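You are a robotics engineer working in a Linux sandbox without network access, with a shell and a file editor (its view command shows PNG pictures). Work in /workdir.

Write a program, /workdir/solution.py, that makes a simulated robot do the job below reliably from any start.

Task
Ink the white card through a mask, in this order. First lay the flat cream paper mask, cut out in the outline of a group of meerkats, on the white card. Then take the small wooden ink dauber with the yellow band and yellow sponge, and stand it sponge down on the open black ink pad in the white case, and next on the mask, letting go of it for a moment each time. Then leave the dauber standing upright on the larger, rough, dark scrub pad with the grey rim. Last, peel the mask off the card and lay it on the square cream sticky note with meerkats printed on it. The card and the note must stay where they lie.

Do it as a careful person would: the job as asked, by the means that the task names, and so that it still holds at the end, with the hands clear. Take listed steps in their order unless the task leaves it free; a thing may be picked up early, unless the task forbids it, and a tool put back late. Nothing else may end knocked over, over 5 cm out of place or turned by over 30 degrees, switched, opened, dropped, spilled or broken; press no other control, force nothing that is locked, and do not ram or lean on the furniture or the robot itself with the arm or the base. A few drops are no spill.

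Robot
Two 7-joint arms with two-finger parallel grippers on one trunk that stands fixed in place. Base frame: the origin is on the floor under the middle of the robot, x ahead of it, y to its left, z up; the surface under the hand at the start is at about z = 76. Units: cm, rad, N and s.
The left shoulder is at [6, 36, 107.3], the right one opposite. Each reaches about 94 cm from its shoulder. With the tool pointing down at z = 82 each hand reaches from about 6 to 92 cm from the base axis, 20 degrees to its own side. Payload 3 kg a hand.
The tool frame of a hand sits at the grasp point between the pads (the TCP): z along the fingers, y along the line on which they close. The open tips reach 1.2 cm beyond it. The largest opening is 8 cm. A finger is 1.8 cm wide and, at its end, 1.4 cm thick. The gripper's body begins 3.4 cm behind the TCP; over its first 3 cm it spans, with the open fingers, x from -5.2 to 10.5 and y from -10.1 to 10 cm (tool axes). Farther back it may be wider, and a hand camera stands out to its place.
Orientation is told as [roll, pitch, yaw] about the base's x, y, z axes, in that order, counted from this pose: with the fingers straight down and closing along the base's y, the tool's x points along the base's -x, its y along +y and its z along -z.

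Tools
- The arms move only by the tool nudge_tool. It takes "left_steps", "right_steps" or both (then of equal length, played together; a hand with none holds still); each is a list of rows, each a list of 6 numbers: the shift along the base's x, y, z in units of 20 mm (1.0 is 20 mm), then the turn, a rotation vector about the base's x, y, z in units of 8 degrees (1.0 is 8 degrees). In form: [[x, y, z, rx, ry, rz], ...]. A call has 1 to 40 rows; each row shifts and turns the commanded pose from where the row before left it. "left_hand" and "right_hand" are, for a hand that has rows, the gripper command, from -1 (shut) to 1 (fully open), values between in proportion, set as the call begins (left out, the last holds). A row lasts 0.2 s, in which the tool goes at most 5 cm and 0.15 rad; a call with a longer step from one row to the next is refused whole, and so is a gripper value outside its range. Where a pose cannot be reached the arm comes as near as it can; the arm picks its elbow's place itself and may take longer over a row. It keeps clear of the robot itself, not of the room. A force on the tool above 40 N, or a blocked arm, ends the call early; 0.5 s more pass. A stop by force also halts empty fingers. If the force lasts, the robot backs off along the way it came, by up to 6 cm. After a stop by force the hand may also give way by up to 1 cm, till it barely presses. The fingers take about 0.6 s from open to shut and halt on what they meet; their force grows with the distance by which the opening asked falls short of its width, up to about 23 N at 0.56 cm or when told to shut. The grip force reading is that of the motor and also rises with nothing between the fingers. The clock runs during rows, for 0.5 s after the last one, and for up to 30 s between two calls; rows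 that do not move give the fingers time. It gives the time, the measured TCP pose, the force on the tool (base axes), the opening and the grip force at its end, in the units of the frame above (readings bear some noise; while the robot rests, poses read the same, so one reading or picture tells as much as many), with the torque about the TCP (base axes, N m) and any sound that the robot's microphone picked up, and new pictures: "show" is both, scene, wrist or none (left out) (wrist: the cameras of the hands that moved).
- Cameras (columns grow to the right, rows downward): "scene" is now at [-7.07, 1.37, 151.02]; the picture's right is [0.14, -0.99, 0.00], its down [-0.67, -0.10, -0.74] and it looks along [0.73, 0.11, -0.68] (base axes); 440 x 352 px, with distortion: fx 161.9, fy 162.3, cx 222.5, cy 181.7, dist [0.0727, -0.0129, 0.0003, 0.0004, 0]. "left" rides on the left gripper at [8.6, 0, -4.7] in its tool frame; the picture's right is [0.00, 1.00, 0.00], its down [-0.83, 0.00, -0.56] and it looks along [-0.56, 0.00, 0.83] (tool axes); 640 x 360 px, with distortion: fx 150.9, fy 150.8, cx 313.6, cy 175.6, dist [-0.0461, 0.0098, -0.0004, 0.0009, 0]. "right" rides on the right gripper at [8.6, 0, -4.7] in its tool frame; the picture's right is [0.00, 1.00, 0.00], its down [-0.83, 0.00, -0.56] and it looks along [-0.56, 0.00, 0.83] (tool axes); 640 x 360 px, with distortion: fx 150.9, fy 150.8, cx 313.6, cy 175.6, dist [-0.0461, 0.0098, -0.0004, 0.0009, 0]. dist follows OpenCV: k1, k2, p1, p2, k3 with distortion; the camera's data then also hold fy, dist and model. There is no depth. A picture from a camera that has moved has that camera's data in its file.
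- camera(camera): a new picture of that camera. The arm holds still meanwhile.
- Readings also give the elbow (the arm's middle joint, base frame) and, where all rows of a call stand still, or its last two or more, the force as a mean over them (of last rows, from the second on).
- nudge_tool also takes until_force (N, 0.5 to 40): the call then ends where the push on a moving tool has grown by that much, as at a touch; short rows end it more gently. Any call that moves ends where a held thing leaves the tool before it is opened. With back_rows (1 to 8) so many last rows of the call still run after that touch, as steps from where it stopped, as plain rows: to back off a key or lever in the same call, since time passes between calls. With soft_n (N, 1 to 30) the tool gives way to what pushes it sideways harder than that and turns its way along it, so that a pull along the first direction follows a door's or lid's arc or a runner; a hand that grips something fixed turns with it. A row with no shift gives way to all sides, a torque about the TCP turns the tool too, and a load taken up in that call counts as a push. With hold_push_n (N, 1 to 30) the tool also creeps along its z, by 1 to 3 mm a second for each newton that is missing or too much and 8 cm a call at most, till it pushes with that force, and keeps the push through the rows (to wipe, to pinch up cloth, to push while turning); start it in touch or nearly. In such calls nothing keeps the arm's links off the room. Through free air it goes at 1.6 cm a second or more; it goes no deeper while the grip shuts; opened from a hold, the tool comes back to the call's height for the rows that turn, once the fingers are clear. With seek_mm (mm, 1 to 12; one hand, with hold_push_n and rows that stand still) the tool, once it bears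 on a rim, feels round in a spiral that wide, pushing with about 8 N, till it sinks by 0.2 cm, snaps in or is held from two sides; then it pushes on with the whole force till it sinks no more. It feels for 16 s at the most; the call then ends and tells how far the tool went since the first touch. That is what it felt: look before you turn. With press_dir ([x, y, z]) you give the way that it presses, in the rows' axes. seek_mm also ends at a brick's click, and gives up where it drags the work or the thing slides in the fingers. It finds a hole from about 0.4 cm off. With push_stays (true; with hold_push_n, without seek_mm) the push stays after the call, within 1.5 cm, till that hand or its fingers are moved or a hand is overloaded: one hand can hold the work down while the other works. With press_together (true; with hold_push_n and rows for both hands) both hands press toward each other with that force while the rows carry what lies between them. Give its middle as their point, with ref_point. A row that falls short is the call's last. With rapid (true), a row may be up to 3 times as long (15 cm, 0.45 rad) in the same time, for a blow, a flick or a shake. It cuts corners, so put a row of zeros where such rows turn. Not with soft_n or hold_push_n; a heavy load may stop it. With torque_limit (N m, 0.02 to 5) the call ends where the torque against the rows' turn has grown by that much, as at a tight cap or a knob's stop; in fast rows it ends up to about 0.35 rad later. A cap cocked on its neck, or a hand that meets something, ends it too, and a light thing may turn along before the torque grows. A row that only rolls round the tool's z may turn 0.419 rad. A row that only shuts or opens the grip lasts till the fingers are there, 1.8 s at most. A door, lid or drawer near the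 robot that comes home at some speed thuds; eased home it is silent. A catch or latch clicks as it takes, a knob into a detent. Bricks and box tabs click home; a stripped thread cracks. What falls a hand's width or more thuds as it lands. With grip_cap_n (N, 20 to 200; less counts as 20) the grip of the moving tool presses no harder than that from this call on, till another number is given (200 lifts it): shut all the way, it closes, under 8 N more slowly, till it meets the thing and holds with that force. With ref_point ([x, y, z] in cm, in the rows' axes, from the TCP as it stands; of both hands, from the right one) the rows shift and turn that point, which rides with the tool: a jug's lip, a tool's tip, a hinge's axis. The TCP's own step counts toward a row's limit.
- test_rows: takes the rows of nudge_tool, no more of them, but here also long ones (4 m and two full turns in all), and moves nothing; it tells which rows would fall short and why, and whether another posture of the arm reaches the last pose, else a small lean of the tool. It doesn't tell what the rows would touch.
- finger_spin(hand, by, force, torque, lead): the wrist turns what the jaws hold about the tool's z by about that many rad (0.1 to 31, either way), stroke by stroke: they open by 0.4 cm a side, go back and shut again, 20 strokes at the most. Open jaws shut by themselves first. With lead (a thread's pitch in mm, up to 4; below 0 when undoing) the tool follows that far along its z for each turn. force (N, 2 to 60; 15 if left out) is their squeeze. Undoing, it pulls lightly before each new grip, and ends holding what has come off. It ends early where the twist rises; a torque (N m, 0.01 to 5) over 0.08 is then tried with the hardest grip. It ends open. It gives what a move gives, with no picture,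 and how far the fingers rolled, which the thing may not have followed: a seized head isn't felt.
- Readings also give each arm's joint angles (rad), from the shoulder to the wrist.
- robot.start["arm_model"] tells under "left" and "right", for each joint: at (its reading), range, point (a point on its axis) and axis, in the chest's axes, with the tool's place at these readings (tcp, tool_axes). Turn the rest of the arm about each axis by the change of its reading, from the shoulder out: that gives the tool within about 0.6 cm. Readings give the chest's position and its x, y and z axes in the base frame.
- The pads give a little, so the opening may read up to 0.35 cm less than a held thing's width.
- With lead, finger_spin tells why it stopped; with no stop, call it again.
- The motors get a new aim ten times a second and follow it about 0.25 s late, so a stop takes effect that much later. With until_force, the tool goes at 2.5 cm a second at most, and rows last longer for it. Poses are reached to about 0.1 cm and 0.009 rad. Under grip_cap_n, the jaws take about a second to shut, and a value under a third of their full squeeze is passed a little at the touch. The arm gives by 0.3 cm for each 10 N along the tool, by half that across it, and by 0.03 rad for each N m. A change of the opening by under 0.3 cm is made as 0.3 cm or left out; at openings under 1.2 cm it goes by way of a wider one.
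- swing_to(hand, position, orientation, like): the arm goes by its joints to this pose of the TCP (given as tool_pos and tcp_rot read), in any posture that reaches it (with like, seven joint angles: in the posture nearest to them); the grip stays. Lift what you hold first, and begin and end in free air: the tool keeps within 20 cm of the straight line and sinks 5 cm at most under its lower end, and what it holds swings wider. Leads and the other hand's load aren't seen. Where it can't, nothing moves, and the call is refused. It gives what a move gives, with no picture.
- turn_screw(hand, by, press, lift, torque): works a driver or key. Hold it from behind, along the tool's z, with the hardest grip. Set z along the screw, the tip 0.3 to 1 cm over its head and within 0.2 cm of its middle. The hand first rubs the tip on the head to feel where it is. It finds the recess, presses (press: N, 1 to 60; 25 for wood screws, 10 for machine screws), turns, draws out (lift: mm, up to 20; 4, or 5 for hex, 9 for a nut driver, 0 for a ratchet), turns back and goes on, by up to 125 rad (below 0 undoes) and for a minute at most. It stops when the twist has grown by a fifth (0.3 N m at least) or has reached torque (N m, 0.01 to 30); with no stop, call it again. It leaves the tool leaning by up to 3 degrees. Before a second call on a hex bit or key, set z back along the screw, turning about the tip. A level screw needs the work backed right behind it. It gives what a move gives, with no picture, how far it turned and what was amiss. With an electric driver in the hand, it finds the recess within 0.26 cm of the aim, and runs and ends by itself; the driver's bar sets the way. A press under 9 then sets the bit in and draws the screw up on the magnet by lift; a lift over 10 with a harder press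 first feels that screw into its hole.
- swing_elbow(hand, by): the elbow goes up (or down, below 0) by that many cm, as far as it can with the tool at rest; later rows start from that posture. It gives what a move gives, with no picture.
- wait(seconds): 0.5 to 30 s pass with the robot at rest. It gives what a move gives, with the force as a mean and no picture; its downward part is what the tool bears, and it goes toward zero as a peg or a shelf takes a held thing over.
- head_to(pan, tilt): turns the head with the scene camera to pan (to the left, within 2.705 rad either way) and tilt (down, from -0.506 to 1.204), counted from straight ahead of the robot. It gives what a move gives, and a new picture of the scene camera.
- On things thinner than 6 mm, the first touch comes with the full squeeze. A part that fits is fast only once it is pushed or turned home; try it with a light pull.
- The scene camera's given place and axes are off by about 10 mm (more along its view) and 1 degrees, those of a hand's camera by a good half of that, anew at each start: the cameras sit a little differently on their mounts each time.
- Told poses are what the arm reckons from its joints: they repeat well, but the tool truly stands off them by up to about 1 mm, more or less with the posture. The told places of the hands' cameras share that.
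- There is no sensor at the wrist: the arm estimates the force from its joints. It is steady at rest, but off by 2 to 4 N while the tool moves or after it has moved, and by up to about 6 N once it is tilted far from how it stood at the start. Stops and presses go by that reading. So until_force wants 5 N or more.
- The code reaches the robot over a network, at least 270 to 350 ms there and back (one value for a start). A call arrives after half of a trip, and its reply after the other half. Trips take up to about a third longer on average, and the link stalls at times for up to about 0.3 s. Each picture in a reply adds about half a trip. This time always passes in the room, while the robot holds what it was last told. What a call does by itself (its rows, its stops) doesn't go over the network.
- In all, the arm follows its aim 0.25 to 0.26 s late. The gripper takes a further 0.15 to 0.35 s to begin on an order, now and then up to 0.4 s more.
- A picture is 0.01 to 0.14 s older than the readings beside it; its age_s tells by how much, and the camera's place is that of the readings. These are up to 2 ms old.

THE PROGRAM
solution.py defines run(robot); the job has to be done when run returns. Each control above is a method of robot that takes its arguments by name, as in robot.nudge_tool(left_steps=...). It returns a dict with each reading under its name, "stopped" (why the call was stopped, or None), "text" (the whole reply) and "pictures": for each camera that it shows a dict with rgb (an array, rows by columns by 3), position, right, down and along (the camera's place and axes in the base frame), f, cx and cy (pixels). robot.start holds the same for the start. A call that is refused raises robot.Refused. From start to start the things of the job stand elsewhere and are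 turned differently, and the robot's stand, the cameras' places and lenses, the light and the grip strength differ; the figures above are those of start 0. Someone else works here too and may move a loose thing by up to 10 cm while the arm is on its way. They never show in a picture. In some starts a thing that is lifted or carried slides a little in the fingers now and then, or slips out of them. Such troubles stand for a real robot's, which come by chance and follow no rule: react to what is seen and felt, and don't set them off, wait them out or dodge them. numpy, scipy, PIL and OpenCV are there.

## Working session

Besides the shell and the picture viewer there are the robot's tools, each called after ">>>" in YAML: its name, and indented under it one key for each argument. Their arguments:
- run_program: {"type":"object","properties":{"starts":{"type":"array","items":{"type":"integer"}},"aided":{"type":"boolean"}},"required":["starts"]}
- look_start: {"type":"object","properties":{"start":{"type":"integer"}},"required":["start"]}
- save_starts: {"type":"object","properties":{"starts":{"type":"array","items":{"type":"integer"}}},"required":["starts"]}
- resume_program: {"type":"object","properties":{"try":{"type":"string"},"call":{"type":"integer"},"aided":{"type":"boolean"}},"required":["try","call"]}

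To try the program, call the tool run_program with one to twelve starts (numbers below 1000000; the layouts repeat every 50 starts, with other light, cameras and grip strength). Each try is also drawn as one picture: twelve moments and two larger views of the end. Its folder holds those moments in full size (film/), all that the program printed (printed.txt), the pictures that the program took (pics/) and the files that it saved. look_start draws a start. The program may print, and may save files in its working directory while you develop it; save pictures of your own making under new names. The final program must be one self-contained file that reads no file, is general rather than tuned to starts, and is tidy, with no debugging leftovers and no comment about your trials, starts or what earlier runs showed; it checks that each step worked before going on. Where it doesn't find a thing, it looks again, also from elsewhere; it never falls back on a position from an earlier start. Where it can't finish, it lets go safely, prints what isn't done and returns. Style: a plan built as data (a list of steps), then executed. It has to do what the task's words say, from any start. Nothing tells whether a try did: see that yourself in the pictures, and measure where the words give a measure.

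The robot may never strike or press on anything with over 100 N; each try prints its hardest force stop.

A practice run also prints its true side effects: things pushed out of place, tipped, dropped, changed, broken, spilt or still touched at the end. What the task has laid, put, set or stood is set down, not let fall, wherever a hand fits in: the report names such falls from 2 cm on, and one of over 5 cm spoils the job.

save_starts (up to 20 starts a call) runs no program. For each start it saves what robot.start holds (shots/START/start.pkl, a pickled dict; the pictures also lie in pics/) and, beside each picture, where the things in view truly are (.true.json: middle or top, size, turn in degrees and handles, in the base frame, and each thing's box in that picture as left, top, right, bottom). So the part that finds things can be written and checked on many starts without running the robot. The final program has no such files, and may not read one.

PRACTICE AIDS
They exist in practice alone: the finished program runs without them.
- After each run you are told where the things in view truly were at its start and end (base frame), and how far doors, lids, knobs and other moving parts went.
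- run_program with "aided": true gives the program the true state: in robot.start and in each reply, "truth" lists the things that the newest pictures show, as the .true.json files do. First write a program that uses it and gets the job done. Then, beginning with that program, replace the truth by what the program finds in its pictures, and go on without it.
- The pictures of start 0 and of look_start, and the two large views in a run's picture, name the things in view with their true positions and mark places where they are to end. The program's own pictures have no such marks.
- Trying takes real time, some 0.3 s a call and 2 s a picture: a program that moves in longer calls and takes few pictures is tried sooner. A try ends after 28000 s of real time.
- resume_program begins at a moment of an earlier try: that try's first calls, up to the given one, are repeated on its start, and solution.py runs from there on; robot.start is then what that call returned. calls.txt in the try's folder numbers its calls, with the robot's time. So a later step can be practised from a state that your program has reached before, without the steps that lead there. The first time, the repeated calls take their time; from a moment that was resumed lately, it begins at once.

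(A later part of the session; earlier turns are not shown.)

```bash
cd /workdir; cat src/z_dev.py; cat dev/sm.sh dev/lg.sh dev/from.sh dev/rr.py dev/sat.py dev/end.py; ls runs | tail -30; ls runs/055_start60; nproc
```

```text
# ---- development wrapper
import pickle, builtins, time
_log = open('log.txt', 'w'); _truth = {}; _rec = []; _n = [0]
def L(*a): _log.write(' '.join(str(x) for x in a) + '\n'); _log.flush()
def print(*a): L('!!', *a); builtins.print(*a)
def f2(v, d=2): return '[' + ','.join('%.*f' % (d, x) for x in np.ravel(v)) + ']'
_NM = {'mask': 'flat meerkat mask', 'white card': 'white stamped card', 'sticky note': 'stamped sticky note', 'dauber': 'yellow ink dauber', 'ink pad': 'black ink pad', 'scrub pad': 'stamp scrub pad'}
def TT(name):
    t = _truth.get(_NM[name])
    if not t: return ''
    if 'own_corners' in t: return 'T' + f2(t['centre'], 1) + f2(t['own_corners'], 1) + str(t['top_z'])
    return 'T' + f2(t['centre'], 1) + ' tilt ' + str(t.get('tilt'))
class _Robot:
    def __init__(s, r): s.r = r; s.start = r.start; s.Refused = r.Refused; s.note(r.start)
    def note(s, x):
        t = x.get('truth')
        if t:
            for y in (t.get('things', t) if isinstance(t, dict) else t): _truth[y['name']] = y
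    def __getattr__(s, name):
        def call(**kw):
            x = getattr(s.r, name)(**kw); _n[0] += 1; s.note(x)
            if name in ('nudge_tool', 'swing_to'):
                h = kw.get('hand') or ('left' if 'left_steps' in kw else 'right')
                L('  .%d t%.0f %s%s' % (_n[0], x['clock'], h[0], len(kw[h + '_steps']) if name == 'nudge_tool' else 'SWING'), f2(x[h + '_tool_pos']), f2(x[h + '_tcp_rot'], 3), 'F' + f2(x[h + '_contact_force'], 0), 'w%.2f g%.0f' % (x[h + '_gripper_width'], x[h + '_gripper_force']), 'q' + f2(x[h + '_joint angles'], 1), 'e' + f2(x[h + '_elbow'], 0), ('STOP ' + x['stopped']) if x['stopped'] else '', ('SOUND ' + str(x['sound'])) if x.get('sound') else '')
            return x
        return call
def _wrap(cls, name, say):
    f = getattr(cls, name)
    def g(s, *a, **k):
        r = f(s, *a, **k); say(s, a, r); return r
    setattr(cls, name, g)
def _look(s, a, v):
    _rec.append(dict(n=_n[0], cam=s.side, pic=v.picture, tcp=v.tcp, tool=v.tool, w=v.opening, mount=s.mount, wood=s.wood, truth={k: _truth.get(n) for k, n in _NM.items()}))
_wrap(Hand, 'look', _look)
def _P(p): return 'none' if p is None else '%s %.1f s%.2f%s' % (f2(p.at), math.degrees(p.heading), p.score, ' FALLEN' if p.fallen else '')
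_wrap(Job, 'spot', lambda s, a, r: L('#%d spot' % _n[0], a[0], _P(r), TT(a[0])[:18] if a[0] != 'dauber' else TT(a[0])))
_wrap(Job, 'hover', lambda s, a, r: L('#%d hover' % _n[0], _P(r[0]), 'reach %.2f' % r[1], TT('mask')))
_wrap(Job, 'calibrate', lambda s, a, r: L('#%d calib' % _n[0], f2(s.hand.mount), 'wood %.2f' % s.hand.wood))
_wrap(Job, 'take_mask', lambda s, a, r: L('#%d took' % _n[0], f2(s.hand.at), 'w%.2f' % s.hand.opening, TT('mask')))
_wrap(Job, 'raise_tab', lambda s, a, r: L('#%d tab' % _n[0], a[1], r))
_wrap(Job, 'straddle', lambda s, a, r: L('#%d straddle' % _n[0], r, '%.2f' % (s.hand.at[2] - a[0][2])))
_wrap(Job, 'take_dauber', lambda s, a, r: L('#%d gripped' % _n[0], 'w%.2f' % s.hand.opening))
_carry = carry_out
def carry_out(job, step):
    L('== %d' % _n[0], step.text); r = _carry(job, step); L('   ', TT('mask'), TT('white card')[:43], TT('dauber'), 'blot %.2f' % getattr(job, 'blot', -1)); return r
_run = run
def run(robot):
    try: _run(_Robot(robot))
    finally: pickle.dump(_rec, open('rec.pkl', 'wb'))
#!/bin/bash
# sm.sh RUN : short summary of every start of a run
cd /workdir
for d in runs/$1_*; do echo "## $d $(grep -c '^  \.' $d/log.txt) calls; none-looks $(grep -c 'spot.* none' $d/log.txt); tabs $(grep -c '^#.* tab ' $d/log.txt); swings $(grep -c SWING $d/log.txt); took $(grep -o 'took.* w[0-9.]*' $d/log.txt | grep -o 'w.*' | tr '\n' ' '); $(grep -o 'blot.*' $d/log.txt | tail -1)"; grep -E '^!!' $d/log.txt | cut -c1-${2:-150}; grep -E 'STOP|SOUND' $d/log.txt | grep -v 'force on the tool.*changed' | grep -v 'left the tool'| cut -c1-240; done
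#!/bin/bash
# lg.sh nruns [width]
cd /workdir
for d in $(ls -d runs/* | sort | tail -${1:-1}); do echo "#### $d"; grep -v '^  \.' $d/log.txt | cut -c1-${2:-200}; grep -E 'STOP|SOUND' $d/log.txt | grep -v 'force on the tool.*changed' | cut -c1-230; done
#!/bin/bash
# from.sh k : build a dev program that begins at plan step k
cd /workdir/src; printf "\nPLAN = PLAN[$1:]\n$2\n" > /tmp/from.py; ./mk.sh z_dev.py /tmp/from.py
import sys; sys.path.insert(0,'/workdir/dev')
from data import *
import glob
def RR(run): return pickle.load(open(glob.glob(f'/workdir/runs/{run}*/rec.pkl')[0],'rb'))
if __name__=='__main__':
    run=sys.argv[1]; ns=[int(x) for x in sys.argv[2].split(',')]; sc=float(sys.argv[3]) if len(sys.argv)>3 else 1
    crop=[int(x) for x in sys.argv[4].split(',')] if len(sys.argv)>4 else [0,0,640,360]
    R={r['n']:r for r in RR(run)}
    mont([R[n]['pic']['rgb'][crop[1]:crop[3],crop[0]:crop[2]] for n in ns],min(len(ns),max(1,int(1300/((crop[2]-crop[0])*sc)))),sc=sc,labels=ns)
import sys; sys.path.insert(0,'/workdir/dev')
from rr import *
exec(open('/workdir/src/a_head.py').read()+open('/workdir/src/b_vision.py').read())
def V(r): return View(r['pic'],r['tcp'],r['tool'],r['w'],r['mount'])
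if __name__=='__main__':
  for s in (114,102,130,58):
    R=[r for r in RR(f'061_start{s}') if 'tag' in r]
    print('start',s)
    for tag in ('card','mask','note'):
        out=[]
        for r in R:
            if r['tag'][0]!=tag: continue
            v=V(r); nm={'card':'white card','note':'sticky note','mask':'mask'}[tag]
            c=np.array([*r['truth'][nm]['centre'][:2],PAPER])
            def e(p): return '%.2f%s'%(p.score,' ' if np.linalg.norm(p.at[:2]-c[:2])<0.8 else 'X')
            if tag=='mask':
                cc=np.array([*r['truth']['white card']['centre'][:2],PAPER]); q=find_patch(v,CARD,cc,14)
                out.append(e(find_mask(v,PAPER,-0.08,c,14))+'/%.2f%s'%(q.score,' ' if np.linalg.norm(q.at[:2]-cc[:2])<0.8 else 'X'))
            else: out.append(e(find_patch(v,PATCHES[nm],c,14)))
        print(' ',tag,' | '.join(''.join(out[k:k+3]) for k in range(0,15,3)))
import sys,glob,re,numpy as np
# end.py RUN : card drift after each step, and the mask's and the dauber's end place
for d in sorted(glob.glob(f'/workdir/runs/{sys.argv[1]}_*')):
    T=[re.findall(r'T\[([-\d.,]+)\]',l) for l in open(d+'/log.txt') if l.startswith('    T')]
    T=[[np.array(x.split(','),float) for x in t] for t in T if len(t)==3]
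    if T: print(d[-11:],'card drift',[round(float(np.linalg.norm(t[1]-T[0][1])),1) for t in T[1:]],'dauber z',[float(t[2][2]) for t in T[1:]])
042_start33
043_start17
043_start2
044_start17
045_start2
046_start2
047_start2
048_start17
049_start17
050_start2
051_start2
052_start52
052_start67
052_start82
052_start87
053_start52
054_start52
055_start51
055_start54
055_start55
055_start56
055_start57
055_start58
055_start59
055_start60
057_start58
061_start102
061_start114
061_start130
061_start58
calls.txt
film
film.png
log.txt
pics
printed.txt
rec.pkl
solution.py
2
```

```bash
cd /workdir; cat runs/055_start60/log.txt | cut -c1-170 | awk 'NR>60' | head -230
```

```text
#45 spot white card [65.82,-4.52,76.33] -1.0 s0.59 T[65.9,-4.4,76.3][
  .46 t97 r3 [65.60,-6.13,84.20] [-0.003,0.000,1.557] F[0,-0,1] w0.11 g18 q[0.2,0.7,0.3,1.7,-0.3,0.8,-0.9] e[31,-29,127]  
  .47 t98 r2 [65.71,-6.25,81.61] [0.005,0.003,1.555] F[-0,-0,2] w0.11 g18 q[0.2,0.7,0.3,1.7,-0.3,0.7,-0.9] e[32,-28,126]  
  .48 t100 r4 [65.71,-6.24,80.16] [0.005,0.002,1.555] F[-0,-0,2] w0.11 g18 q[0.2,0.8,0.3,1.7,-0.3,0.7,-0.9] e[32,-28,125]  
  .49 t103 r12 [67.10,-6.21,78.02] [0.005,0.002,1.555] F[-0,0,1] w0.11 g18 q[0.2,0.8,0.3,1.6,-0.3,0.7,-0.9] e[34,-28,123]  
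  .50 t105 r4 [67.11,-6.21,78.02] [0.005,0.002,1.546] F[-0,0,1] w0.40 g0 q[0.2,0.8,0.3,1.6,-0.3,0.7,-0.9] e[34,-28,123]  
  .51 t107 r4 [67.11,-6.21,78.01] [0.005,0.002,1.546] F[-0,1,1] w1.00 g0 q[0.2,0.8,0.3,1.6,-0.3,0.7,-0.9] e[34,-28,123]  
  .52 t109 r4 [67.11,-6.21,78.01] [0.005,0.002,1.546] F[-0,0,2] w3.01 g0 q[0.2,0.8,0.3,1.6,-0.3,0.7,-0.9] e[34,-28,123]  
  .53 t111 r5 [67.10,-6.24,84.14] [0.005,0.002,1.546] F[0,-1,-0] w3.01 g0 q[0.2,0.7,0.3,1.7,-0.3,0.8,-0.9] e[32,-28,126]  
  .54 t112 r2 [65.09,-2.74,87.84] [0.000,0.002,1.574] F[1,-1,0] w3.01 g0 q[0.2,0.6,0.3,1.7,-0.3,0.9,-0.9] e[30,-28,128]  
  .55 t113 r1 [65.10,-2.71,87.84] [0.000,0.000,1.574] F[1,-1,0] w3.01 g0 q[0.2,0.6,0.3,1.7,-0.3,0.9,-0.9] e[30,-28,128]  
#55 spot mask [65.29,-5.86,76.33] 1.5 s0.95 T[65.4,-5.9,76.4][
    T[65.4,-5.9,76.4][63.9,-2.5,76.4,64.1,-9.3,76.4,67.1,-7.0,77.1,67.1,-5.9,77.1]77.1 T[66.1,-4.5,76.3][61.1,1.9,76.3,60.9,-10.8, T[47.1,-26.9,78.5] tilt 0 blot -1.00
== 55 stand the dauber on the ink pad
  .56 t118 r13 [62.04,-15.98,100.12] [-0.003,0.002,-0.002] F[0,0,-1] w3.01 g0 q[0.2,0.2,0.1,2.0,-0.0,1.0,0.4] e[20,-32,136]  
  .57 t119 r1 [62.02,-15.96,100.10] [-0.002,0.000,0.000] F[-0,0,-1] w3.01 g0 q[0.2,0.2,0.1,2.0,-0.0,0.9,0.4] e[20,-32,136]  
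#57 spot ink pad [79.56,-25.90,78.60] 7.0 s0.69 T[79.3,-26.2,77.7]
  .58 t125 r13 [79.60,-22.85,90.03] [0.007,-0.002,1.569] F[-1,-0,0] w3.01 g0 q[0.0,0.8,0.3,1.3,-0.2,1.1,-1.3] e[35,-34,123]  
  .59 t126 r1 [79.58,-22.85,90.03] [0.005,-0.002,1.566] F[-0,-1,0] w3.01 g0 q[0.0,0.8,0.3,1.3,-0.2,1.1,-1.3] e[35,-34,123]  
#59 spot ink pad [79.61,-26.29,78.60] 7.0 s0.76 T[79.3,-26.2,77.7]
  .60 t130 r9 [47.15,-26.95,84.56] [0.002,0.000,1.574] F[1,-1,-0] w3.01 g0 q[-0.1,0.1,0.3,2.7,-0.1,0.4,-1.3] e[18,-35,138]  
  .61 t132 r1 [47.07,-26.96,84.54] [0.002,0.000,1.574] F[1,-1,-0] w3.01 g0 q[-0.1,0.1,0.3,2.7,-0.1,0.4,-1.3] e[17,-35,138]  
#61 spot dauber [47.06,-26.98,76.00] 0.0 s0.96 T[47.1,-26.9,78.5] tilt 0
  .62 t133 r2 [47.01,-26.99,83.03] [-0.007,-0.002,1.574] F[0,-2,2] w5.01 g0 q[-0.1,0.2,0.3,2.7,-0.2,0.3,-1.2] e[19,-35,137]  
  .63 t135 r4 [47.02,-27.00,83.05] [-0.007,-0.002,1.573] F[0,-2,2] w5.01 g0 q[-0.1,0.2,0.3,2.7,-0.2,0.3,-1.2] e[19,-35,137]  
  .64 t137 r5 [47.07,-26.94,79.96] [0.002,0.000,1.575] F[0,-1,2] w5.01 g0 q[-0.1,0.3,0.3,2.6,-0.3,0.3,-1.2] e[22,-35,136]  
  .65 t139 r4 [47.07,-26.95,79.97] [0.002,0.000,1.575] F[0,-1,2] w2.61 g0 q[-0.1,0.3,0.3,2.6,-0.3,0.3,-1.2] e[22,-35,136]  
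  .66 t141 r4 [47.07,-26.95,79.97] [0.002,0.000,1.575] F[0,-1,2] w1.80 g30 q[-0.1,0.3,0.3,2.6,-0.3,0.3,-1.2] e[22,-35,136]  
#66 gripped w1.80
  .67 t143 r3 [47.06,-26.98,84.20] [0.002,-0.002,1.573] F[0,-1,-1] w1.80 g30 q[-0.2,0.1,0.4,2.7,-0.1,0.4,-1.3] e[18,-35,138]  
  .68 t147 r14 [79.73,-23.34,90.17] [-0.004,0.007,1.566] F[-0,-1,-0] w1.80 g30 q[-0.0,0.8,0.3,1.3,-0.2,1.1,-1.3] e[35,-34,123]  
  .69 t148 r1 [79.74,-23.38,90.11] [-0.004,0.007,1.566] F[0,-0,-0] w1.80 g30 q[-0.0,0.8,0.3,1.3,-0.2,1.1,-1.3] e[35,-34,123]  
#69 spot ink pad [79.61,-26.29,78.60] 7.0 s0.76 T[79.3,-26.2,77.7]
  .70 t150 r3 [79.60,-26.20,84.20] [0.000,-0.002,1.574] F[1,-1,1] w1.80 g29 q[-0.0,0.9,0.2,1.3,-0.2,1.0,-1.3] e[36,-35,121]  
  .71 t151 r2 [79.60,-26.33,84.17] [0.000,-0.002,1.574] F[1,-1,0] w1.80 g29 q[-0.0,0.9,0.2,1.3,-0.2,0.9,-1.3] e[36,-35,121]  
  .72 t156 r22 [79.64,-26.33,82.55] [0.000,-0.002,1.574] F[0,-0,2] w1.80 g30 q[-0.0,0.9,0.2,1.3,-0.2,0.9,-1.3] e[36,-35,120] STOP stopped in row 17 (right hand): the forc
  .73 t157 r2 [79.65,-26.35,82.63] [0.000,-0.002,1.574] F[1,-1,1] w1.80 g30 q[-0.0,0.9,0.2,1.3,-0.2,0.9,-1.3] e[36,-35,120]  
  .74 t159 r4 [79.64,-26.35,82.60] [0.005,-0.002,1.567] F[0,-1,1] w2.59 g0 q[-0.0,0.9,0.2,1.3,-0.2,0.9,-1.3] e[36,-35,120]  
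  .75 t161 r4 [79.64,-26.35,82.61] [0.005,-0.002,1.567] F[0,-1,1] w4.99 g0 q[-0.0,0.9,0.2,1.3,-0.2,0.9,-1.3] e[36,-35,120]  
  .76 t163 r3 [79.61,-26.34,85.58] [0.005,-0.002,1.567] F[-1,-1,-1] w4.99 g0 q[-0.0,0.9,0.2,1.3,-0.2,1.0,-1.3] e[36,-35,121]  
  .77 t164 r2 [79.61,-26.34,87.13] [0.005,-0.002,1.567] F[-1,-2,-2] w4.99 g0 q[-0.1,0.9,0.3,1.3,-0.2,1.0,-1.3] e[35,-35,122]  
  .78 t165 r1 [79.61,-26.34,87.13] [0.005,-0.002,1.567] F[-1,-2,-2] w4.99 g0 q[-0.1,0.9,0.3,1.3,-0.2,1.0,-1.3] e[35,-35,122]  
#78 spot dauber [79.59,-26.46,78.60] 0.0 s0.90 T[79.6,-26.3,81.1] tilt 0
  .79 t167 r2 [79.66,-23.32,90.09] [-0.002,0.004,1.572] F[1,-2,0] w4.99 g0 q[-0.0,0.8,0.3,1.3,-0.2,1.1,-1.3] e[35,-34,123]  
  .80 t168 r1 [79.66,-23.32,90.10] [-0.002,0.002,1.572] F[0,-1,0] w4.99 g0 q[-0.0,0.8,0.3,1.3,-0.2,1.1,-1.3] e[35,-34,123]  
#80 spot ink pad [79.59,-26.09,78.60] 6.0 s0.72 T[79.3,-26.2,77.7]
    T[65.4,-5.9,76.4][63.9,-2.5,76.4,64.1,-9.3,76.4,67.1,-7.0,77.1,67.1,-5.9,77.1]77.1 T[66.1,-4.5,76.3][61.1,1.9,76.3,60.9,-10.8, T[79.6,-26.3,81.1] tilt 0 blot -1.00
== 80 stand the dauber on the mask
  .81 t171 r7 [65.33,-2.88,87.87] [-0.004,0.005,1.571] F[1,-2,0] w4.99 g0 q[0.2,0.6,0.3,1.7,-0.3,0.9,-0.9] e[30,-28,128]  
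  .82 t172 r1 [65.31,-2.84,87.89] [-0.002,0.002,1.572] F[1,-2,-1] w4.99 g0 q[0.2,0.6,0.3,1.7,-0.3,0.9,-0.9] e[30,-28,128]  
#82 spot mask [65.31,-5.84,76.33] 1.3 s0.95 T[65.4,-5.9,76.4][
  .83 t175 r7 [79.59,-26.49,87.21] [0.002,-0.002,1.576] F[-0,1,-0] w4.99 g0 q[-0.1,0.9,0.3,1.3,-0.2,1.0,-1.3] e[35,-35,122]  
  .84 t176 r1 [79.54,-26.49,87.13] [0.002,0.000,1.574] F[-0,0,-0] w4.99 g0 q[-0.1,0.9,0.3,1.3,-0.2,1.0,-1.3] e[35,-35,122]  
#84 spot dauber [79.65,-26.47,78.60] 0.0 s0.91 T[79.6,-26.3,81.1] tilt 0
  .85 t178 r2 [79.69,-26.48,85.58] [0.005,0.000,1.564] F[0,-0,1] w4.99 g0 q[-0.0,0.9,0.2,1.3,-0.2,1.0,-1.3] e[36,-35,121]  
  .86 t179 r4 [79.67,-26.46,85.53] [0.004,0.000,1.565] F[0,-0,1] w4.99 g0 q[-0.0,0.9,0.2,1.3,-0.2,1.0,-1.3] e[35,-35,121]  
  .87 t181 r4 [79.67,-26.48,82.68] [-0.005,0.000,1.572] F[1,-1,2] w4.99 g0 q[-0.0,0.9,0.2,1.3,-0.2,0.9,-1.3] e[36,-35,120]  
  .88 t183 r4 [79.66,-26.48,82.67] [-0.005,0.000,1.572] F[2,-1,2] w2.59 g0 q[-0.0,0.9,0.2,1.3,-0.2,0.9,-1.3] e[36,-35,120]  
  .89 t185 r4 [79.66,-26.47,82.72] [-0.005,0.000,1.572] F[2,-1,3] w1.69 g30 q[-0.0,0.9,0.2,1.3,-0.2,0.9,-1.3] e[36,-35,120]  
#89 gripped w1.69
  .90 t187 r2 [79.66,-26.46,84.11] [-0.004,0.000,1.572] F[1,-0,-1] w1.69 g30 q[-0.0,0.9,0.2,1.3,-0.2,0.9,-1.3] e[36,-35,121]  
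  .91 t190 r12 [65.29,-2.82,87.90] [0.000,0.002,1.571] F[-0,-1,0] w1.69 g30 q[0.2,0.6,0.3,1.7,-0.3,0.9,-0.9] e[30,-28,128]  
  .92 t191 r1 [65.28,-2.79,87.88] [0.000,0.002,1.572] F[-0,-1,0] w1.69 g31 q[0.2,0.7,0.3,1.7,-0.3,0.9,-0.9] e[30,-28,128]  
#92 spot mask [65.31,-5.84,76.33] 1.5 s0.95 T[65.4,-5.9,76.4][
  .93 t193 r3 [65.31,-6.22,84.16] [0.002,-0.009,1.573] F[-0,-0,-0] w1.69 g30 q[0.2,0.7,0.3,1.8,-0.3,0.8,-0.9] e[31,-29,127]  
  .94 t194 r2 [65.29,-6.15,82.07] [0.002,0.002,1.573] F[0,-2,0] w1.68 g31 q[0.2,0.7,0.3,1.7,-0.3,0.7,-0.9] e[32,-28,126]  
  .95 t198 r14 [65.32,-6.17,80.75] [0.002,0.002,1.573] F[0,-1,1] w1.68 g30 q[0.2,0.7,0.3,1.7,-0.3,0.7,-0.9] e[32,-28,125]  
  .96 t200 r4 [65.33,-6.16,80.76] [0.001,0.002,1.564] F[0,-0,0] w2.48 g0 q[0.2,0.7,0.3,1.7,-0.3,0.7,-0.9] e[32,-28,125]  
  .97 t202 r4 [65.33,-6.16,80.76] [0.001,0.002,1.564] F[0,-0,1] w4.88 g0 q[0.2,0.7,0.3,1.7,-0.3,0.7,-0.9] e[32,-28,125]  
  .98 t204 r3 [65.26,-6.16,83.76] [0.001,0.002,1.564] F[1,-0,-2] w4.88 g0 q[0.2,0.7,0.3,1.8,-0.3,0.8,-0.9] e[31,-28,127]  
  .99 t205 r2 [65.26,-6.17,84.77] [0.001,0.002,1.564] F[1,-1,-2] w4.88 g0 q[0.2,0.7,0.3,1.8,-0.3,0.8,-0.9] e[31,-29,127]  
  .100 t206 r1 [65.26,-6.18,84.77] [0.001,0.002,1.564] F[0,-1,-2] w4.88 g0 q[0.2,0.7,0.3,1.8,-0.3,0.8,-0.9] e[31,-29,127]  
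#100 spot dauber [65.27,-5.99,76.33] 0.0 s0.88 T[65.3,-6.0,78.9] tilt 0
    T[65.4,-5.9,76.4][63.9,-2.5,76.4,64.1,-9.2,76.4,67.1,-7.0,77.1,67.1,-5.9,77.1]77.1 T[66.1,-4.5,76.3][61.1,1.9,76.3,60.9,-10.8, T[65.3,-6.0,78.9] tilt 0 blot -1.00
== 100 leave the dauber on the scrub pad
  .101 t208 r2 [65.33,-6.17,87.31] [0.000,0.002,1.564] F[1,-1,-1] w4.88 g0 q[0.2,0.6,0.3,1.8,-0.2,0.8,-0.9] e[30,-29,129]  
  .102 t212 r13 [42.03,-37.99,100.04] [0.003,0.002,0.004] F[1,-1,-0] w4.88 g0 q[-0.1,-0.5,0.1,2.8,0.1,0.9,-0.1] e[-1,-34,139]  
  .103 t214 l8 [31.93,11.99,88.03] [0.004,0.000,0.002] F[-0,1,-1] w8.00 g0 q[0.5,-0.2,0.3,2.9,0.1,0.5,0.7] e[7,33,140]  
  .104 t216 l4 [31.95,11.97,88.04] [0.000,0.000,0.000] F[1,0,-1] w8.00 g0 q[0.5,-0.2,0.3,2.9,0.1,0.4,0.7] e[7,33,140]  
  .105 t217 l1 [31.95,11.97,88.04] [0.000,0.000,0.000] F[1,0,-1] w8.00 g0 q[0.5,-0.2,0.3,2.9,0.1,0.4,0.7] e[7,33,140]  
  .106 t220 l4 [31.95,11.97,88.04] [0.000,0.000,0.000] F[1,0,-1] w6.00 g0 q[0.5,-0.2,0.3,2.9,0.1,0.4,0.7] e[7,33,140]  
  .107 t221 l1 [31.95,11.97,88.04] [0.000,0.000,0.000] F[1,0,-1] w6.00 g0 q[0.5,-0.2,0.3,2.9,0.1,0.4,0.7] e[7,33,140]  
  .108 t223 l4 [31.95,11.97,88.04] [0.000,0.000,0.000] F[1,0,-1] w4.00 g0 q[0.5,-0.2,0.3,2.9,0.1,0.4,0.7] e[7,33,140]  
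  .109 t224 l1 [31.95,11.97,88.04] [0.000,0.000,0.000] F[1,0,-1] w4.00 g0 q[0.5,-0.2,0.3,2.9,0.1,0.4,0.7] e[7,33,140]  
#109 calib [9.44,0.44,-4.99,-0.00] wood 0.13
  .110 t227 l9 [62.05,16.04,99.97] [0.000,0.003,0.000] F[-1,-0,-0] w4.00 g0 q[0.2,0.2,0.1,2.0,-0.0,1.0,0.4] e[20,32,136]  
  .111 t228 l1 [62.04,16.01,99.98] [0.000,0.000,0.000] F[-1,0,-1] w4.00 g0 q[0.2,0.2,0.1,2.0,-0.0,0.9,0.4] e[20,32,136]  
#111 spot scrub pad none T[36.3,21.6,76.7] 
  .112 t234 l7 [38.18,21.97,100.07] [0.005,0.004,0.002] F[0,0,-2] w4.00 g0 q[0.3,-0.5,0.1,2.8,0.1,0.9,0.4] e[-3,37,139]  
  .113 t235 l1 [38.15,21.95,100.04] [0.005,0.004,0.002] F[0,0,-1] w4.00 g0 q[0.3,-0.5,0.1,2.8,0.1,0.9,0.4] e[-3,37,139]  
#113 spot scrub pad [36.15,21.55,77.40] -0.0 s0.72 T[36.3,21.6,76.7] 
  .114 t241 l13 [36.31,18.46,88.78] [-0.005,-0.002,-1.578] F[-2,1,0] w4.00 g0 q[0.6,-0.2,-0.1,2.9,-0.0,0.5,-1.0] e[8,36,140]  
  .115 t242 l1 [36.32,18.47,88.80] [-0.003,-0.002,-1.574] F[-2,1,0] w4.00 g0 q[0.6,-0.2,-0.1,2.9,-0.0,0.5,-1.0] e[8,36,140]  
#115 spot scrub pad [36.55,21.76,77.40] 1.0 s0.71 T[36.3,21.6,76.7] 
  .116 t245 l10 [65.12,-6.08,84.80] [-0.004,0.002,-1.567] F[-1,1,0] w4.00 g0 q[0.7,0.8,-0.1,1.4,0.1,0.9,-1.0] e[29,19,123]  
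  .117 t246 l1 [65.11,-6.04,84.82] [0.002,0.000,-1.567] F[-2,1,0] w4.00 g0 q[0.7,0.8,-0.1,1.4,0.1,0.9,-1.0] e[29,19,123]  
#117 spot dauber [65.36,-6.01,76.33] 0.0 s0.90 T[65.3,-6.0,78.9] tilt 0
  .118 t248 l2 [65.40,-6.01,83.29] [0.002,0.000,-1.567] F[0,0,0] w4.99 g0 q[0.7,0.8,-0.1,1.4,0.1,0.9,-1.0] e[29,19,122]  
  .119 t250 l4 [65.38,-6.01,83.30] [0.000,0.000,-1.567] F[0,0,-0] w4.99 g0 q[0.7,0.8,-0.1,1.4,0.1,0.9,-1.0] e[29,19,122]  
  .120 t252 l4 [65.39,-5.98,80.40] [0.001,0.000,-1.576] F[-2,2,-1] w4.99 g0 q[0.7,0.9,-0.1,1.4,0.1,0.8,-1.0] e[30,18,121]  
  .121 t254 l4 [65.38,-6.02,80.39] [0.001,0.000,-1.576] F[-1,2,-1] w2.59 g0 q[0.7,0.9,-0.1,1.4,0.1,0.8,-1.0] e[30,18,121]  
  .122 t255 l4 [65.39,-6.02,80.39] [0.001,0.000,-1.576] F[-1,2,-1] w1.78 g30 q[0.7,0.9,-0.1,1.4,0.1,0.8,-1.0] e[30,18,121]  
#122 gripped w1.78
  .123 t257 l3 [65.40,-6.02,84.21] [0.000,0.000,-1.576] F[-1,0,-1] w1.78 g30 q[0.7,0.8,-0.0,1.4,0.0,0.9,-1.0] e[29,19,123]  
  .124 t261 l16 [36.52,18.75,88.78] [0.001,0.000,-1.576] F[-1,0,-1] w1.78 g30 q[0.6,-0.2,-0.1,2.9,-0.0,0.5,-1.0] e[8,36,140]  
  .125 t262 l1 [36.52,18.75,88.78] [0.000,0.000,-1.567] F[-2,0,-1] w1.78 g31 q[0.6,-0.2,-0.1,2.9,-0.0,0.5,-1.0] e[8,36,140]  
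#125 spot scrub pad [36.55,21.76,77.40] -0.0 s0.71 T[36.3,21.6,76.7] 
  .126 t264 l3 [37.72,21.10,84.50] [-0.002,0.000,-1.567] F[-0,1,-1] w0.00 g23 q[0.6,-0.0,-0.1,2.9,-0.0,0.3,-1.1] e[12,33,139] STOP stopped in row 3 (left hand): the held 
!! leave the dauber on the scrub pad: the dauber slipped out of the fingers
  .127 t266 l2 [37.72,21.10,87.24] [0.000,0.000,-1.567] F[-1,0,-1] w0.00 g23 q[0.6,-0.2,-0.1,2.9,-0.1,0.4,-1.1] e[9,35,140]  
  .128 t267 l2 [36.53,18.73,88.86] [0.000,0.002,-1.567] F[-1,3,0] w0.00 g24 q[0.6,-0.2,-0.1,2.9,-0.0,0.5,-1.0] e[8,36,140]  
  .129 t268 l1 [36.54,18.75,88.86] [0.000,0.000,-1.567] F[-1,3,0] w0.00 g24 q[0.6,-0.2,-0.1,2.9,-0.0,0.5,-1.0] e[8,36,140]  
#129 spot scrub pad [36.55,21.76,77.40] -0.0 s0.69 T[36.3,21.6,76.7] 
  .130 t270 l2 [37.66,21.11,84.51] [0.001,0.000,-1.576] F[-2,-0,-0] w0.00 g23 q[0.6,-0.1,-0.1,2.9,-0.0,0.3,-1.1] e[12,33,139]  
  .131 t271 l1 [37.69,21.14,84.45] [0.001,0.000,-1.576] F[-2,0,0] w0.00 g24 q[0.6,-0.0,-0.1,2.9,-0.0,0.3,-1.1] e[12,33,139]  
#131 spot dauber none T[30.8,16.2,77.8] tilt 117
  .132 t273 l2 [39.77,17.05,86.08] [0.000,0.003,-1.565] F[-1,0,-0] w0.00 g24 q[0.6,-0.0,-0.1,2.8,-0.0,0.4,-1.0] e[13,32,139]  
  .133 t274 l1 [39.76,17.08,86.07] [0.001,0.001,-1.567] F[-1,0,1] w0.00 g23 q[0.6,-0.0,-0.1,2.8,-0.0,0.4,-1.0] e[13,32,139]  
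#133 spot dauber none T[30.8,16.2,77.8] tilt 117
  .134 t276 l2 [36.61,19.02,86.93] [-0.005,-0.001,-1.576] F[-1,0,0] w0.00 g24 q[0.6,-0.1,-0.1,2.9,-0.0,0.4,-1.1] e[9,35,140]  
  .135 t277 l2 [34.74,20.08,87.01] [0.003,0.002,-1.568] F[1,0,-2] w0.00 g24 q[0.6,-0.2,-0.1,3.0,-0.1,0.4,-1.0] e[8,36,140]  
  .136 t278 l1 [34.75,20.07,87.01] [0.002,0.002,-1.568] F[1,0,-1] w0.00 g23 q[0.6,-0.2,-0.1,3.0,-0.1,0.4,-1.0] e[8,36,140]  
#136 spot dauber none T[30.8,16.2,77.8] tilt 117
  .137 t280 l2 [36.56,19.04,86.99] [0.000,0.002,-1.568] F[-2,3,-0] w0.00 g23 q[0.6,-0.1,-0.1,2.9,-0.0,0.4,-1.0] e[9,35,140]  
  .138 t283 l13 [62.04,16.09,100.06] [0.000,0.000,0.000] F[-1,1,-1] w0.00 g24 q[0.5,0.2,-0.1,2.0,0.0,0.9,0.3] e[20,30,136]  
  .139 t284 l1 [62.07,16.12,100.07] [-0.003,0.000,-0.002] F[-1,1,-0] w0.00 g24 q[0.5,0.2,-0.1,2.0,0.0,0.9,0.3] e[20,30,136]  
#139 spot dauber none T[30.8,16.2,77.8] tilt 117
  .140 t288 l7 [38.09,21.99,99.94] [0.003,-0.002,-0.002] F[-1,1,-2] w0.00 g23 q[0.5,-0.5,-0.1,2.8,-0.1,0.9,0.5] e[-1,41,139]  
  .141 t289 l1 [38.09,21.99,99.94] [0.003,-0.003,-0.002] F[-1,1,-1] w0.00 g23 q[0.5,-0.5,-0.1,2.8,-0.1,0.9,0.5] e[-1,41,139]  
#141 spot dauber [30.86,16.20,76.00] 417.0 s0.86 FALLEN T[30.8,16.2,77.8] tilt 117
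  .142 t293 l13 [33.37,14.18,84.53] [0.005,0.002,-1.569] F[-1,2,-0] w0.00 g23 q[0.9,-0.1,-0.2,2.9,-0.1,0.3,-0.9] e[12,32,139]  
  .143 t295 l2 [30.81,16.20,84.42] [-0.002,-0.002,-1.563] F[0,0,-0] w0.00 g23 q[0.9,-0.1,-0.2,3.0,-0.1,0.3,-0.8] e[10,34,140]  
  .144 t296 l1 [30.81,16.21,84.42] [-0.004,0.000,-1.563] F[-1,0,-0] w0.00 g23 q[0.9,-0.1,-0.2,3.0,-0.1,0.3,-0.8] e[10,34,140]  
#144 spot dauber none T[30.8,16.2,77.8] tilt 117
  .145 t298 l2 [33.36,14.17,84.44] [-0.005,0.000,-1.564] F[-0,1,-0] w0.00 g24 q[0.9,-0.0,-0.2,2.9,-0.0,0.3,-0.9] e[12,32,139]  
  .146 t299 l2 [32.87,12.14,86.04] [-0.003,0.000,-1.573] F[-1,0,-0] w0.00 g24 q[0.9,-0.1,-0.2,2.9,-0.0,0.4,-0.8] e[11,33,139]  
  .147 t300 l1 [32.88,12.15,86.03] [-0.003,0.000,-1.573] F[-1,0,-0] w0.00 g23 q[0.9,-0.1,-0.2,2.9,-0.0,0.4,-0.8] e[11,33,139]  
#147 spot dauber none T[30.8,16.2,77.8] tilt 117
  .148 t302 l2 [31.41,11.96,87.01] [0.005,0.000,-1.573] F[0,1,-0] w0.00 g23 q[0.9,-0.2,-0.2,2.9,-0.1,0.4,-0.8] e[9,34,140]  
  .149 t303 l2 [27.83,15.17,86.98] [0.000,-0.003,-1.571] F[1,0,-0] w0.00 g23 q[0.9,-0.3,-0.2,3.0,-0.2,0.4,-0.7] e[7,38,140]  
  .150 t305 l1 [27.85,15.15,86.97] [-0.002,-0.002,-1.571] F[1,-0,-0] w0.00 g23 q[0.9,-0.3,-0.2,3.0,-0.2,0.4,-0.7] e[7,38,140]  
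#150 spot dauber none T[30.8,16.2,77.8] tilt 117
  .151 t306 l2 [31.38,11.84,86.97] [-0.005,0.000,-1.573] F[-2,1,-1] w0.00 g24 q[1.0,-0.1,-0.2,2.9,-0.1,0.4,-0.8] e[9,34,140]  
  .152 t310 l13 [33.93,1.96,95.98] [0.007,-0.002,0.004] F[-0,1,-0] w0.00 g24 q[0.8,-0.1,0.0,2.6,-0.0,0.7,0.9] e[8,33,140]  
  .153 t311 l1 [33.91,1.95,95.96] [0.007,-0.002,0.000] F[-1,1,0] w0.00 g23 q[0.8,-0.1,0.0,2.6,0.0,0.7,0.9] e[8,33,140]  
#153 spot dauber [30.55,15.99,77.40] 66.0 s0.89 FALLEN T[30.8,16.2,77.8] tilt 117
  .154 t316 l13 [33.12,13.93,85.89] [-0.007,-0.003,-1.574] F[-0,0,1] w0.00 g24 q[0.9,-0.1,-0.2,2.9,-0.0,0.4,-0.9] e[10,34,140]  
  .155 t317 l2 [30.58,15.95,85.93] [0.007,-0.003,-1.562] F[0,0,0] w0.00 g24 q[0.9,-0.2,-0.3,3.0,-0.2,0.3,-0.8] e[9,36,140]  
  .156 t318 l1 [30.57,15.96,85.91] [0.004,-0.002,-1.562] F[-0,0,0] w0.00 g23 q[0.9,-0.2,-0.3,3.0,-0.2,0.3,-0.8] e[9,36,140]  
#156 spot dauber none T[30.8,16.2,77.8] tilt 117
  .157 t320 l2 [33.13,13.92,85.91] [0.002,-0.002,-1.562] F[-0,0,-2] w0.00 g23 q[0.9,-0.1,-0.3,2.9,-0.1,0.4,-0.8] e[10,34,140]  
  .158 t321 l2 [32.54,11.96,87.40] [0.003,0.007,-1.571] F[0,2,-2] w0.00 g23 q[0.9,-0.1,-0.2,2.9,-0.1,0.4,-0.8] e[10,34,140]  
  .159 t322 l1 [32.54,11.98,87.38] [0.003,0.007,-1.571] F[0,2,-2] w0.00 g24 q[0.9,-0.1,-0.2,2.9,-0.1,0.4,-0.8] e[10,34,140]  
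#159 spot dauber none T[30.8,16.2,77.8] tilt 117
  .160 t324 l2 [31.06,11.54,88.45] [0.005,-0.004,-1.569] F[0,-1,-1] w0.00 g24 q[1.0,-0.2,-0.2,2.9,-0.1,0.5,-0.7] e[8,36,140]  
  .161 t326 l2 [27.57,15.02,88.42] [-0.002,-0.005,-1.571] F[0,0,-0] w0.00 g23 q[0.9,-0.4,-0.2,3.0,-0.1,0.5,-0.7] e[5,40,140]  
  .162 t327 l1 [27.59,15.02,88.41] [-0.005,-0.003,-1.571] F[0,0,-0] w0.00 g24 q[0.9,-0.4,-0.2,3.0,-0.1,0.5,-0.7] e[5,40,140]  
#162 spot dauber none T[30.8,16.2,77.8] tilt 117
  .163 t328 l2 [31.14,11.63,88.43] [-0.007,-0.002,-1.571] F[-1,0,-0] w0.00 g23 q[1.0,-0.2,-0.2,2.9,-0.1,0.5,-0.7] e[8,36,140]  
  .164 t332 l13 [39.21,24.84,94.00] [0.007,0.002,3.138] F[0,2,0] w0.00 g23 q[0.9,-0.5,-0.7,2.8,-0.5,0.7,-2.5] e[5,46,138]  
  .165 t333 l2 [35.96,26.03,94.03] [-0.004,0.003,3.142] F[-0,0,2] w0.00 g23 q[0.9,-0.6,-0.7,2.9,-0.5,0.8,-2.5] e[2,49,137]  
  .166 t334 l1 [35.97,26.02,94.02] [-0.004,0.002,3.142] F[-0,0,2] w0.00 g23 q[0.9,-0.6,-0.7,2.9,-0.5,0.8,-2.5] e[2,49,137]  
#166 spot dauber none T[30.8,16.2,77.8] tilt 117
  .167 t336 l2 [39.22,24.91,94.02] [-0.003,-0.002,3.141] F[-0,1,1] w0.00 g23 q[0.9,-0.5,-0.7,2.8,-0.5,0.7,-2.5] e[5,46,138]  
  .168 t340 l13 [44.59,31.43,95.98] [-0.005,0.002,-1.569] F[-0,-0,0] w0.00 g23 q[0.6,-0.3,-0.5,2.7,-0.3,0.8,-1.3] e[5,42,139]  
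  .169 t343 l13 [50.03,38.10,98.06] [0.003,0.005,0.000] F[-1,-0,1] w0.00 g24 q[0.4,-0.2,-0.4,2.5,-0.1,0.8,0.0] e[8,39,140]  
  .170 t344 l1 [50.01,38.11,98.08] [0.001,0.005,0.000] F[-1,0,1] w0.00 g24 q[0.4,-0.2,-0.4,2.5,-0.1,0.8,0.0] e[8,39,140]  
#170 spot dauber none T[30.8,16.2,77.8] tilt 117
  .171 t347 l8 [74.00,19.97,94.00] [0.003,0.000,0.000] F[-2,1,1] w0.00 g24 q[0.5,0.6,-0.3,1.6,0.2,1.0,0.1] e[29,27,129]  
  .172 t348 l1 [73.94,19.99,93.97] [0.001,-0.002,0.000] F[-1,0,-0] w0.00 g24 q[0.5,0.6,-0.3,1.6,0.2,1.0,0.1] e[29,27,129]  
#172 spot dauber none T[30.8,16.2,77.8] tilt 117
  .173 t352 l9 [59.96,-11.99,96.02] [0.003,0.000,0.000] F[-1,-0,0] w0.00 g23 q[0.9,0.7,-0.2,1.4,0.1,1.1,0.7] e[24,17,127]  
  .174 t353 l1 [60.05,-11.99,96.01] [0.001,-0.002,0.000] F[-1,0,-0] w0.00 g23 q[0.9,0.7,-0.2,1.4,0.1,1.1,0.7] e[24,17,127]  
#174 spot dauber none T[30.8,16.2,77.8] tilt 117
  .175 t357 l17 [38.39,49.07,93.98] [-0.002,-0.002,-1.571] F[-1,-2,0] w0.00 g24 q[0.3,-0.5,-0.8,2.8,-0.5,0.7,-1.6] e[-2,44,138]  
  .176 t358 l2 [36.04,47.99,94.03] [-0.002,0.004,-1.566] F[-1,1,1] w0.00 g24 q[0.2,-0.6,-0.7,2.9,-0.5,0.8,-1.6] e[-5,44,137]  
  .177 t360 l1 [36.05,47.99,94.03] [-0.004,0.002,-1.566] F[-1,1,2] w0.00 g23 q[0.2,-0.6,-0.7,2.9,-0.5,0.8,-1.6] e[-5,44,137]  
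#177 spot dauber none T[30.8,16.2,77.8] tilt 117
!! leave the dauber on the scrub pad: the dauber is not to be seen
  .178 t361 l2 [38.50,49.03,94.08] [-0.004,0.002,-1.566] F[-2,2,-0] w0.00 g23 q[0.3,-0.5,-0.7,2.8,-0.5,0.7,-1.6] e[-2,44,138]  
  .179 t363 lSWING [38.48,49.07,94.13] [-0.002,0.000,-1.568] F[0,1,1] w0.00 g23 q[-0.2,-0.4,-0.2,2.9,-0.1,0.7,-1.9] e[1,36,140]  
  .180 t366 l8 [36.50,18.71,88.85] [-0.002,0.002,-1.568] F[-1,2,0] w0.00 g24 q[0.2,-0.2,0.3,2.9,0.1,0.5,-1.2] e[6,33,140]  
  .181 t367 l1 [36.53,18.73,88.85] [-0.002,0.000,-1.568] F[-1,2,0] w0.00 g23 q[0.2,-0.2,0.3,2.9,0.2,0.5,-1.2] e[6,33,140]  
#181 spot scrub pad [36.55,21.76,77.40] -0.0 s0.69 T[36.3,21.6,76.7] 
  .182 t369 l2 [37.76,21.04,84.55] [-0.002,0.000,-1.568] F[-1,2,0] w0.00 g23 q[0.2,-0.1,0.3,2.9,0.1,0.3,-1.2] e[12,33,139]  
  .183 t370 l1 [37.74,21.09,84.55] [-0.002,0.000,-1.568] F[-0,2,0] w0.00 g23 q[0.2,-0.1,0.3,2.9,0.1,0.3,-1.2] e[12,33,139]  
#183 spot dauber none T[30.8,16.2,77.8] tilt 117
  .184 t372 l2 [39.69,17.08,85.99] [-0.004,0.002,-1.576] F[-3,2,0] w0.00 g23 q[0.2,-0.0,0.3,2.8,0.0,0.4,-1.1] e[13,32,139]  
  .185 t373 l1 [39.73,17.11,86.02] [-0.002,0.000,-1.576] F[-3,2,0] w0.00 g24 q[0.2,-0.0,0.3,2.8,0.0,0.4,-1.1] e[13,32,139]  
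#185 spot dauber none T[30.8,16.2,77.8] tilt 117
  .186 t375 l2 [36.64,19.07,86.96] [0.009,-0.002,-1.567] F[-1,-0,0] w0.00 g23 q[0.2,-0.2,0.3,2.9,0.1,0.4,-1.1] e[8,33,140]  
  .187 t376 l2 [34.74,20.13,86.97] [-0.009,0.005,-1.569] F[0,1,0] w0.00 g24 q[0.2,-0.2,0.3,2.9,0.2,0.4,-1.2] e[6,33,140]  
  .188 t377 l1 [34.76,20.13,86.98] [-0.009,0.005,-1.569] F[0,1,0] w0.00 g24 q[0.2,-0.2,0.3,2.9,0.2,0.4,-1.2] e[6,33,140]  
#188 spot dauber none T[30.8,16.2,77.8] tilt 117
  .189 t379 l2 [36.67,19.07,87.02] [-0.011,0.005,-1.569] F[-0,0,-0] w0.00 g23 q[0.2,-0.2,0.3,2.9,0.1,0.4,-1.1] e[8,33,140]  
  .190 t382 l13 [61.94,15.97,100.00] [0.010,0.004,-0.004] F[-0,1,-0] w0.00 g24 q[0.1,0.2,0.3,2.0,-0.1,1.0,0.4] e[20,32,136]  
  .191 t384 l1 [61.94,15.99,100.02] [0.010,0.000,-0.007] F[-1,1,-1] w0.00 g23 q[0.1,0.2,0.3,2.0,-0.1,1.0,0.4] e[20,32,136]  
#191 spot dauber none T[30.8,16.2,77.8] tilt 117
  .192 t386 l7 [38.07,21.92,99.94] [-0.004,-0.002,0.004] F[0,-0,-0] w0.00 g23 q[0.1,-0.5,0.3,2.8,0.2,0.9,0.3] e[-4,35,138]  
  .193 t387 l1 [38.07,21.93,99.99] [-0.002,0.000,0.002] F[-0,0,0] w0.00 g23 q[0.1,-0.5,0.3,2.8,0.2,0.9,0.3] e[-4,35,138]  
#193 spot dauber [30.85,16.14,76.00] 414.0 s0.85 FALLEN T[30.8,16.2,77.8] tilt 117
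  .194 t391 l13 [33.39,14.06,84.52] [-0.004,0.002,-1.571] F[-1,1,-0] w0.00 g24 q[0.4,-0.0,0.2,2.9,0.0,0.3,-0.9] e[11,31,139]  
  .195 t392 l2 [30.85,16.15,84.52] [0.007,-0.009,-1.567] F[-1,-0,-0] w0.00 g24 q[0.5,-0.1,0.2,3.0,0.1,0.3,-1.0] e[8,32,140]  
  .196 t393 l1 [30.84,16.16,84.51] [0.006,-0.007,-1.567] F[-1,0,-0] w0.00 g23 q[0.5,-0.1,0.2,3.0,0.1,0.3,-1.0] e[8,32,140]  
#196 spot dauber none T[30.8,16.2,77.8] tilt 117
  .197 t395 l2 [33.36,14.18,84.52] [0.004,-0.004,-1.567] F[-1,0,0] w0.00 g24 q[0.4,-0.1,0.2,2.9,0.0,0.3,-0.9] e[11,32,139]  
  .198 t396 l2 [32.87,12.14,86.01] [0.000,0.002,-1.574] F[-0,2,0] w0.00 g23 q[0.5,-0.1,0.3,2.9,0.1,0.4,-0.9] e[10,32,140]  
  .199 t398 l1 [32.85,12.15,85.97] [-0.002,0.000,-1.574] F[-1,2,0] w0.00 g23 q[0.5,-0.1,0.3,2.9,0.1,0.4,-0.9] e[10,32,140]  
#199 spot dauber none T[30.8,16.2,77.8] tilt 117
  .200 t400 l2 [31.31,11.84,87.03] [0.000,0.000,-1.573] F[-1,1,-2] w0.00 g23 q[0.5,-0.2,0.3,2.9,0.1,0.4,-0.9] e[8,33,140]  
  .201 t401 l2 [27.85,15.14,86.95] [0.000,-0.002,-1.573] F[0,-1,-2] w0.00 g24 q[0.6,-0.3,0.3,3.0,0.2,0.4,-0.9] e[4,35,140]  
  .202 t402 l1 [27.86,15.12,86.96] [-0.001,0.000,-1.573] F[0,-1,-1] w0.00 g23 q[0.6,-0.3,0.3,3.0,0.2,0.4,-0.9] e[4,35,140]  
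#202 spot dauber none T[30.8,16.2,77.8] tilt 117
  .203 t404 l2 [31.24,11.85,87.01] [-0.003,0.002,-1.572] F[-1,1,-0] w0.00 g24 q[0.5,-0.2,0.3,2.9,0.1,0.4,-0.9] e[8,33,140]  
  .204 t407 l13 [34.06,1.89,96.02] [0.007,-0.002,0.011] F[0,2,0] w0.00 g24 q[0.3,-0.2,0.6,2.5,0.1,0.7,0.8] e[6,31,140]  
  .205 t408 l1 [34.04,1.90,95.99] [0.007,-0.002,0.006] F[0,2,-0] w0.00 g23 q[0.3,-0.2,0.6,2.6,0.1,0.7,0.8] e[6,31,140]  
#205 spot dauber [30.57,15.96,77.40] 63.0 s0.88 FALLEN T[30.8,16.2,77.8] tilt 117
  .206 t412 l13 [33.04,13.89,85.82] [-0.003,-0.004,-1.574] F[-2,1,-1] w0.00 g23 q[0.4,-0.1,0.3,2.9,0.1,0.4,-1.0] e[9,32,140]  
  .207 t414 l2 [30.71,15.96,85.90] [-0.001,0.004,-1.571] F[0,1,-0] w0.00 g23 q[0.5,-0.2,0.3,3.0,0.1,0.4,-1.0] e[7,33,140]  
  .208 t415 l1 [30.72,15.95,85.90] [-0.003,0.004,-1.571] F[-0,0,-0] w0.00 g24 q[0.5,-0.2,0.3,3.0,0.1,0.4,-1.0] e[7,33,140]  
#208 spot dauber none T[30.8,16.2,77.8] tilt 117
  .209 t416 l2 [33.09,13.97,85.92] [-0.003,0.005,-1.571] F[-2,1,0] w0.00 g23 q[0.4,-0.1,0.3,2.9,0.1,0.4,-0.9] e[9,32,140]  
  .210 t418 l2 [32.59,11.99,87.40] [0.005,-0.004,-1.569] F[-1,2,0] w0.00 g24 q[0.5,-0.1,0.3,2.9,0.1,0.4,-0.9] e[8,32,140]  
  .211 t419 l1 [32.58,11.95,87.43] [0.005,-0.004,-1.569] F[-2,2,-1] w0.00 g24 q[0.5,-0.1,0.3,2.9,0.1,0.4,-0.9] e[8,32,140]  
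#211 spot dauber none T[30.8,16.2,77.8] tilt 117
  .212 t421 l2 [31.07,11.51,88.35] [-0.004,0.004,-1.569] F[-0,2,-1] w0.00 g23 q[0.5,-0.2,0.3,2.9,0.1,0.5,-0.9] e[6,33,140]  
  .213 t422 l2 [27.57,14.97,88.42] [0.002,-0.003,-1.569] F[-2,0,0] w0.00 g23 q[0.6,-0.4,0.3,3.0,0.2,0.5,-0.9] e[2,36,140]  
  .214 t423 l1 [27.58,14.95,88.41] [0.002,-0.003,-1.569] F[-1,-0,0] w0.00 g23 q[0.6,-0.4,0.3,3.0,0.2,0.5,-0.9] e[2,36,140]  
#214 spot dauber [31.03,15.82,76.00] 226.0 s0.82 FALLEN T[30.8,16.2,77.8] tilt 117
  .215 t426 l2 [31.00,11.59,88.38] [0.002,-0.003,-1.569] F[-1,1,-1] w3.60 g0 q[0.5,-0.2,0.3,2.9,0.1,0.5,-0.9] e[6,33,140]  
```

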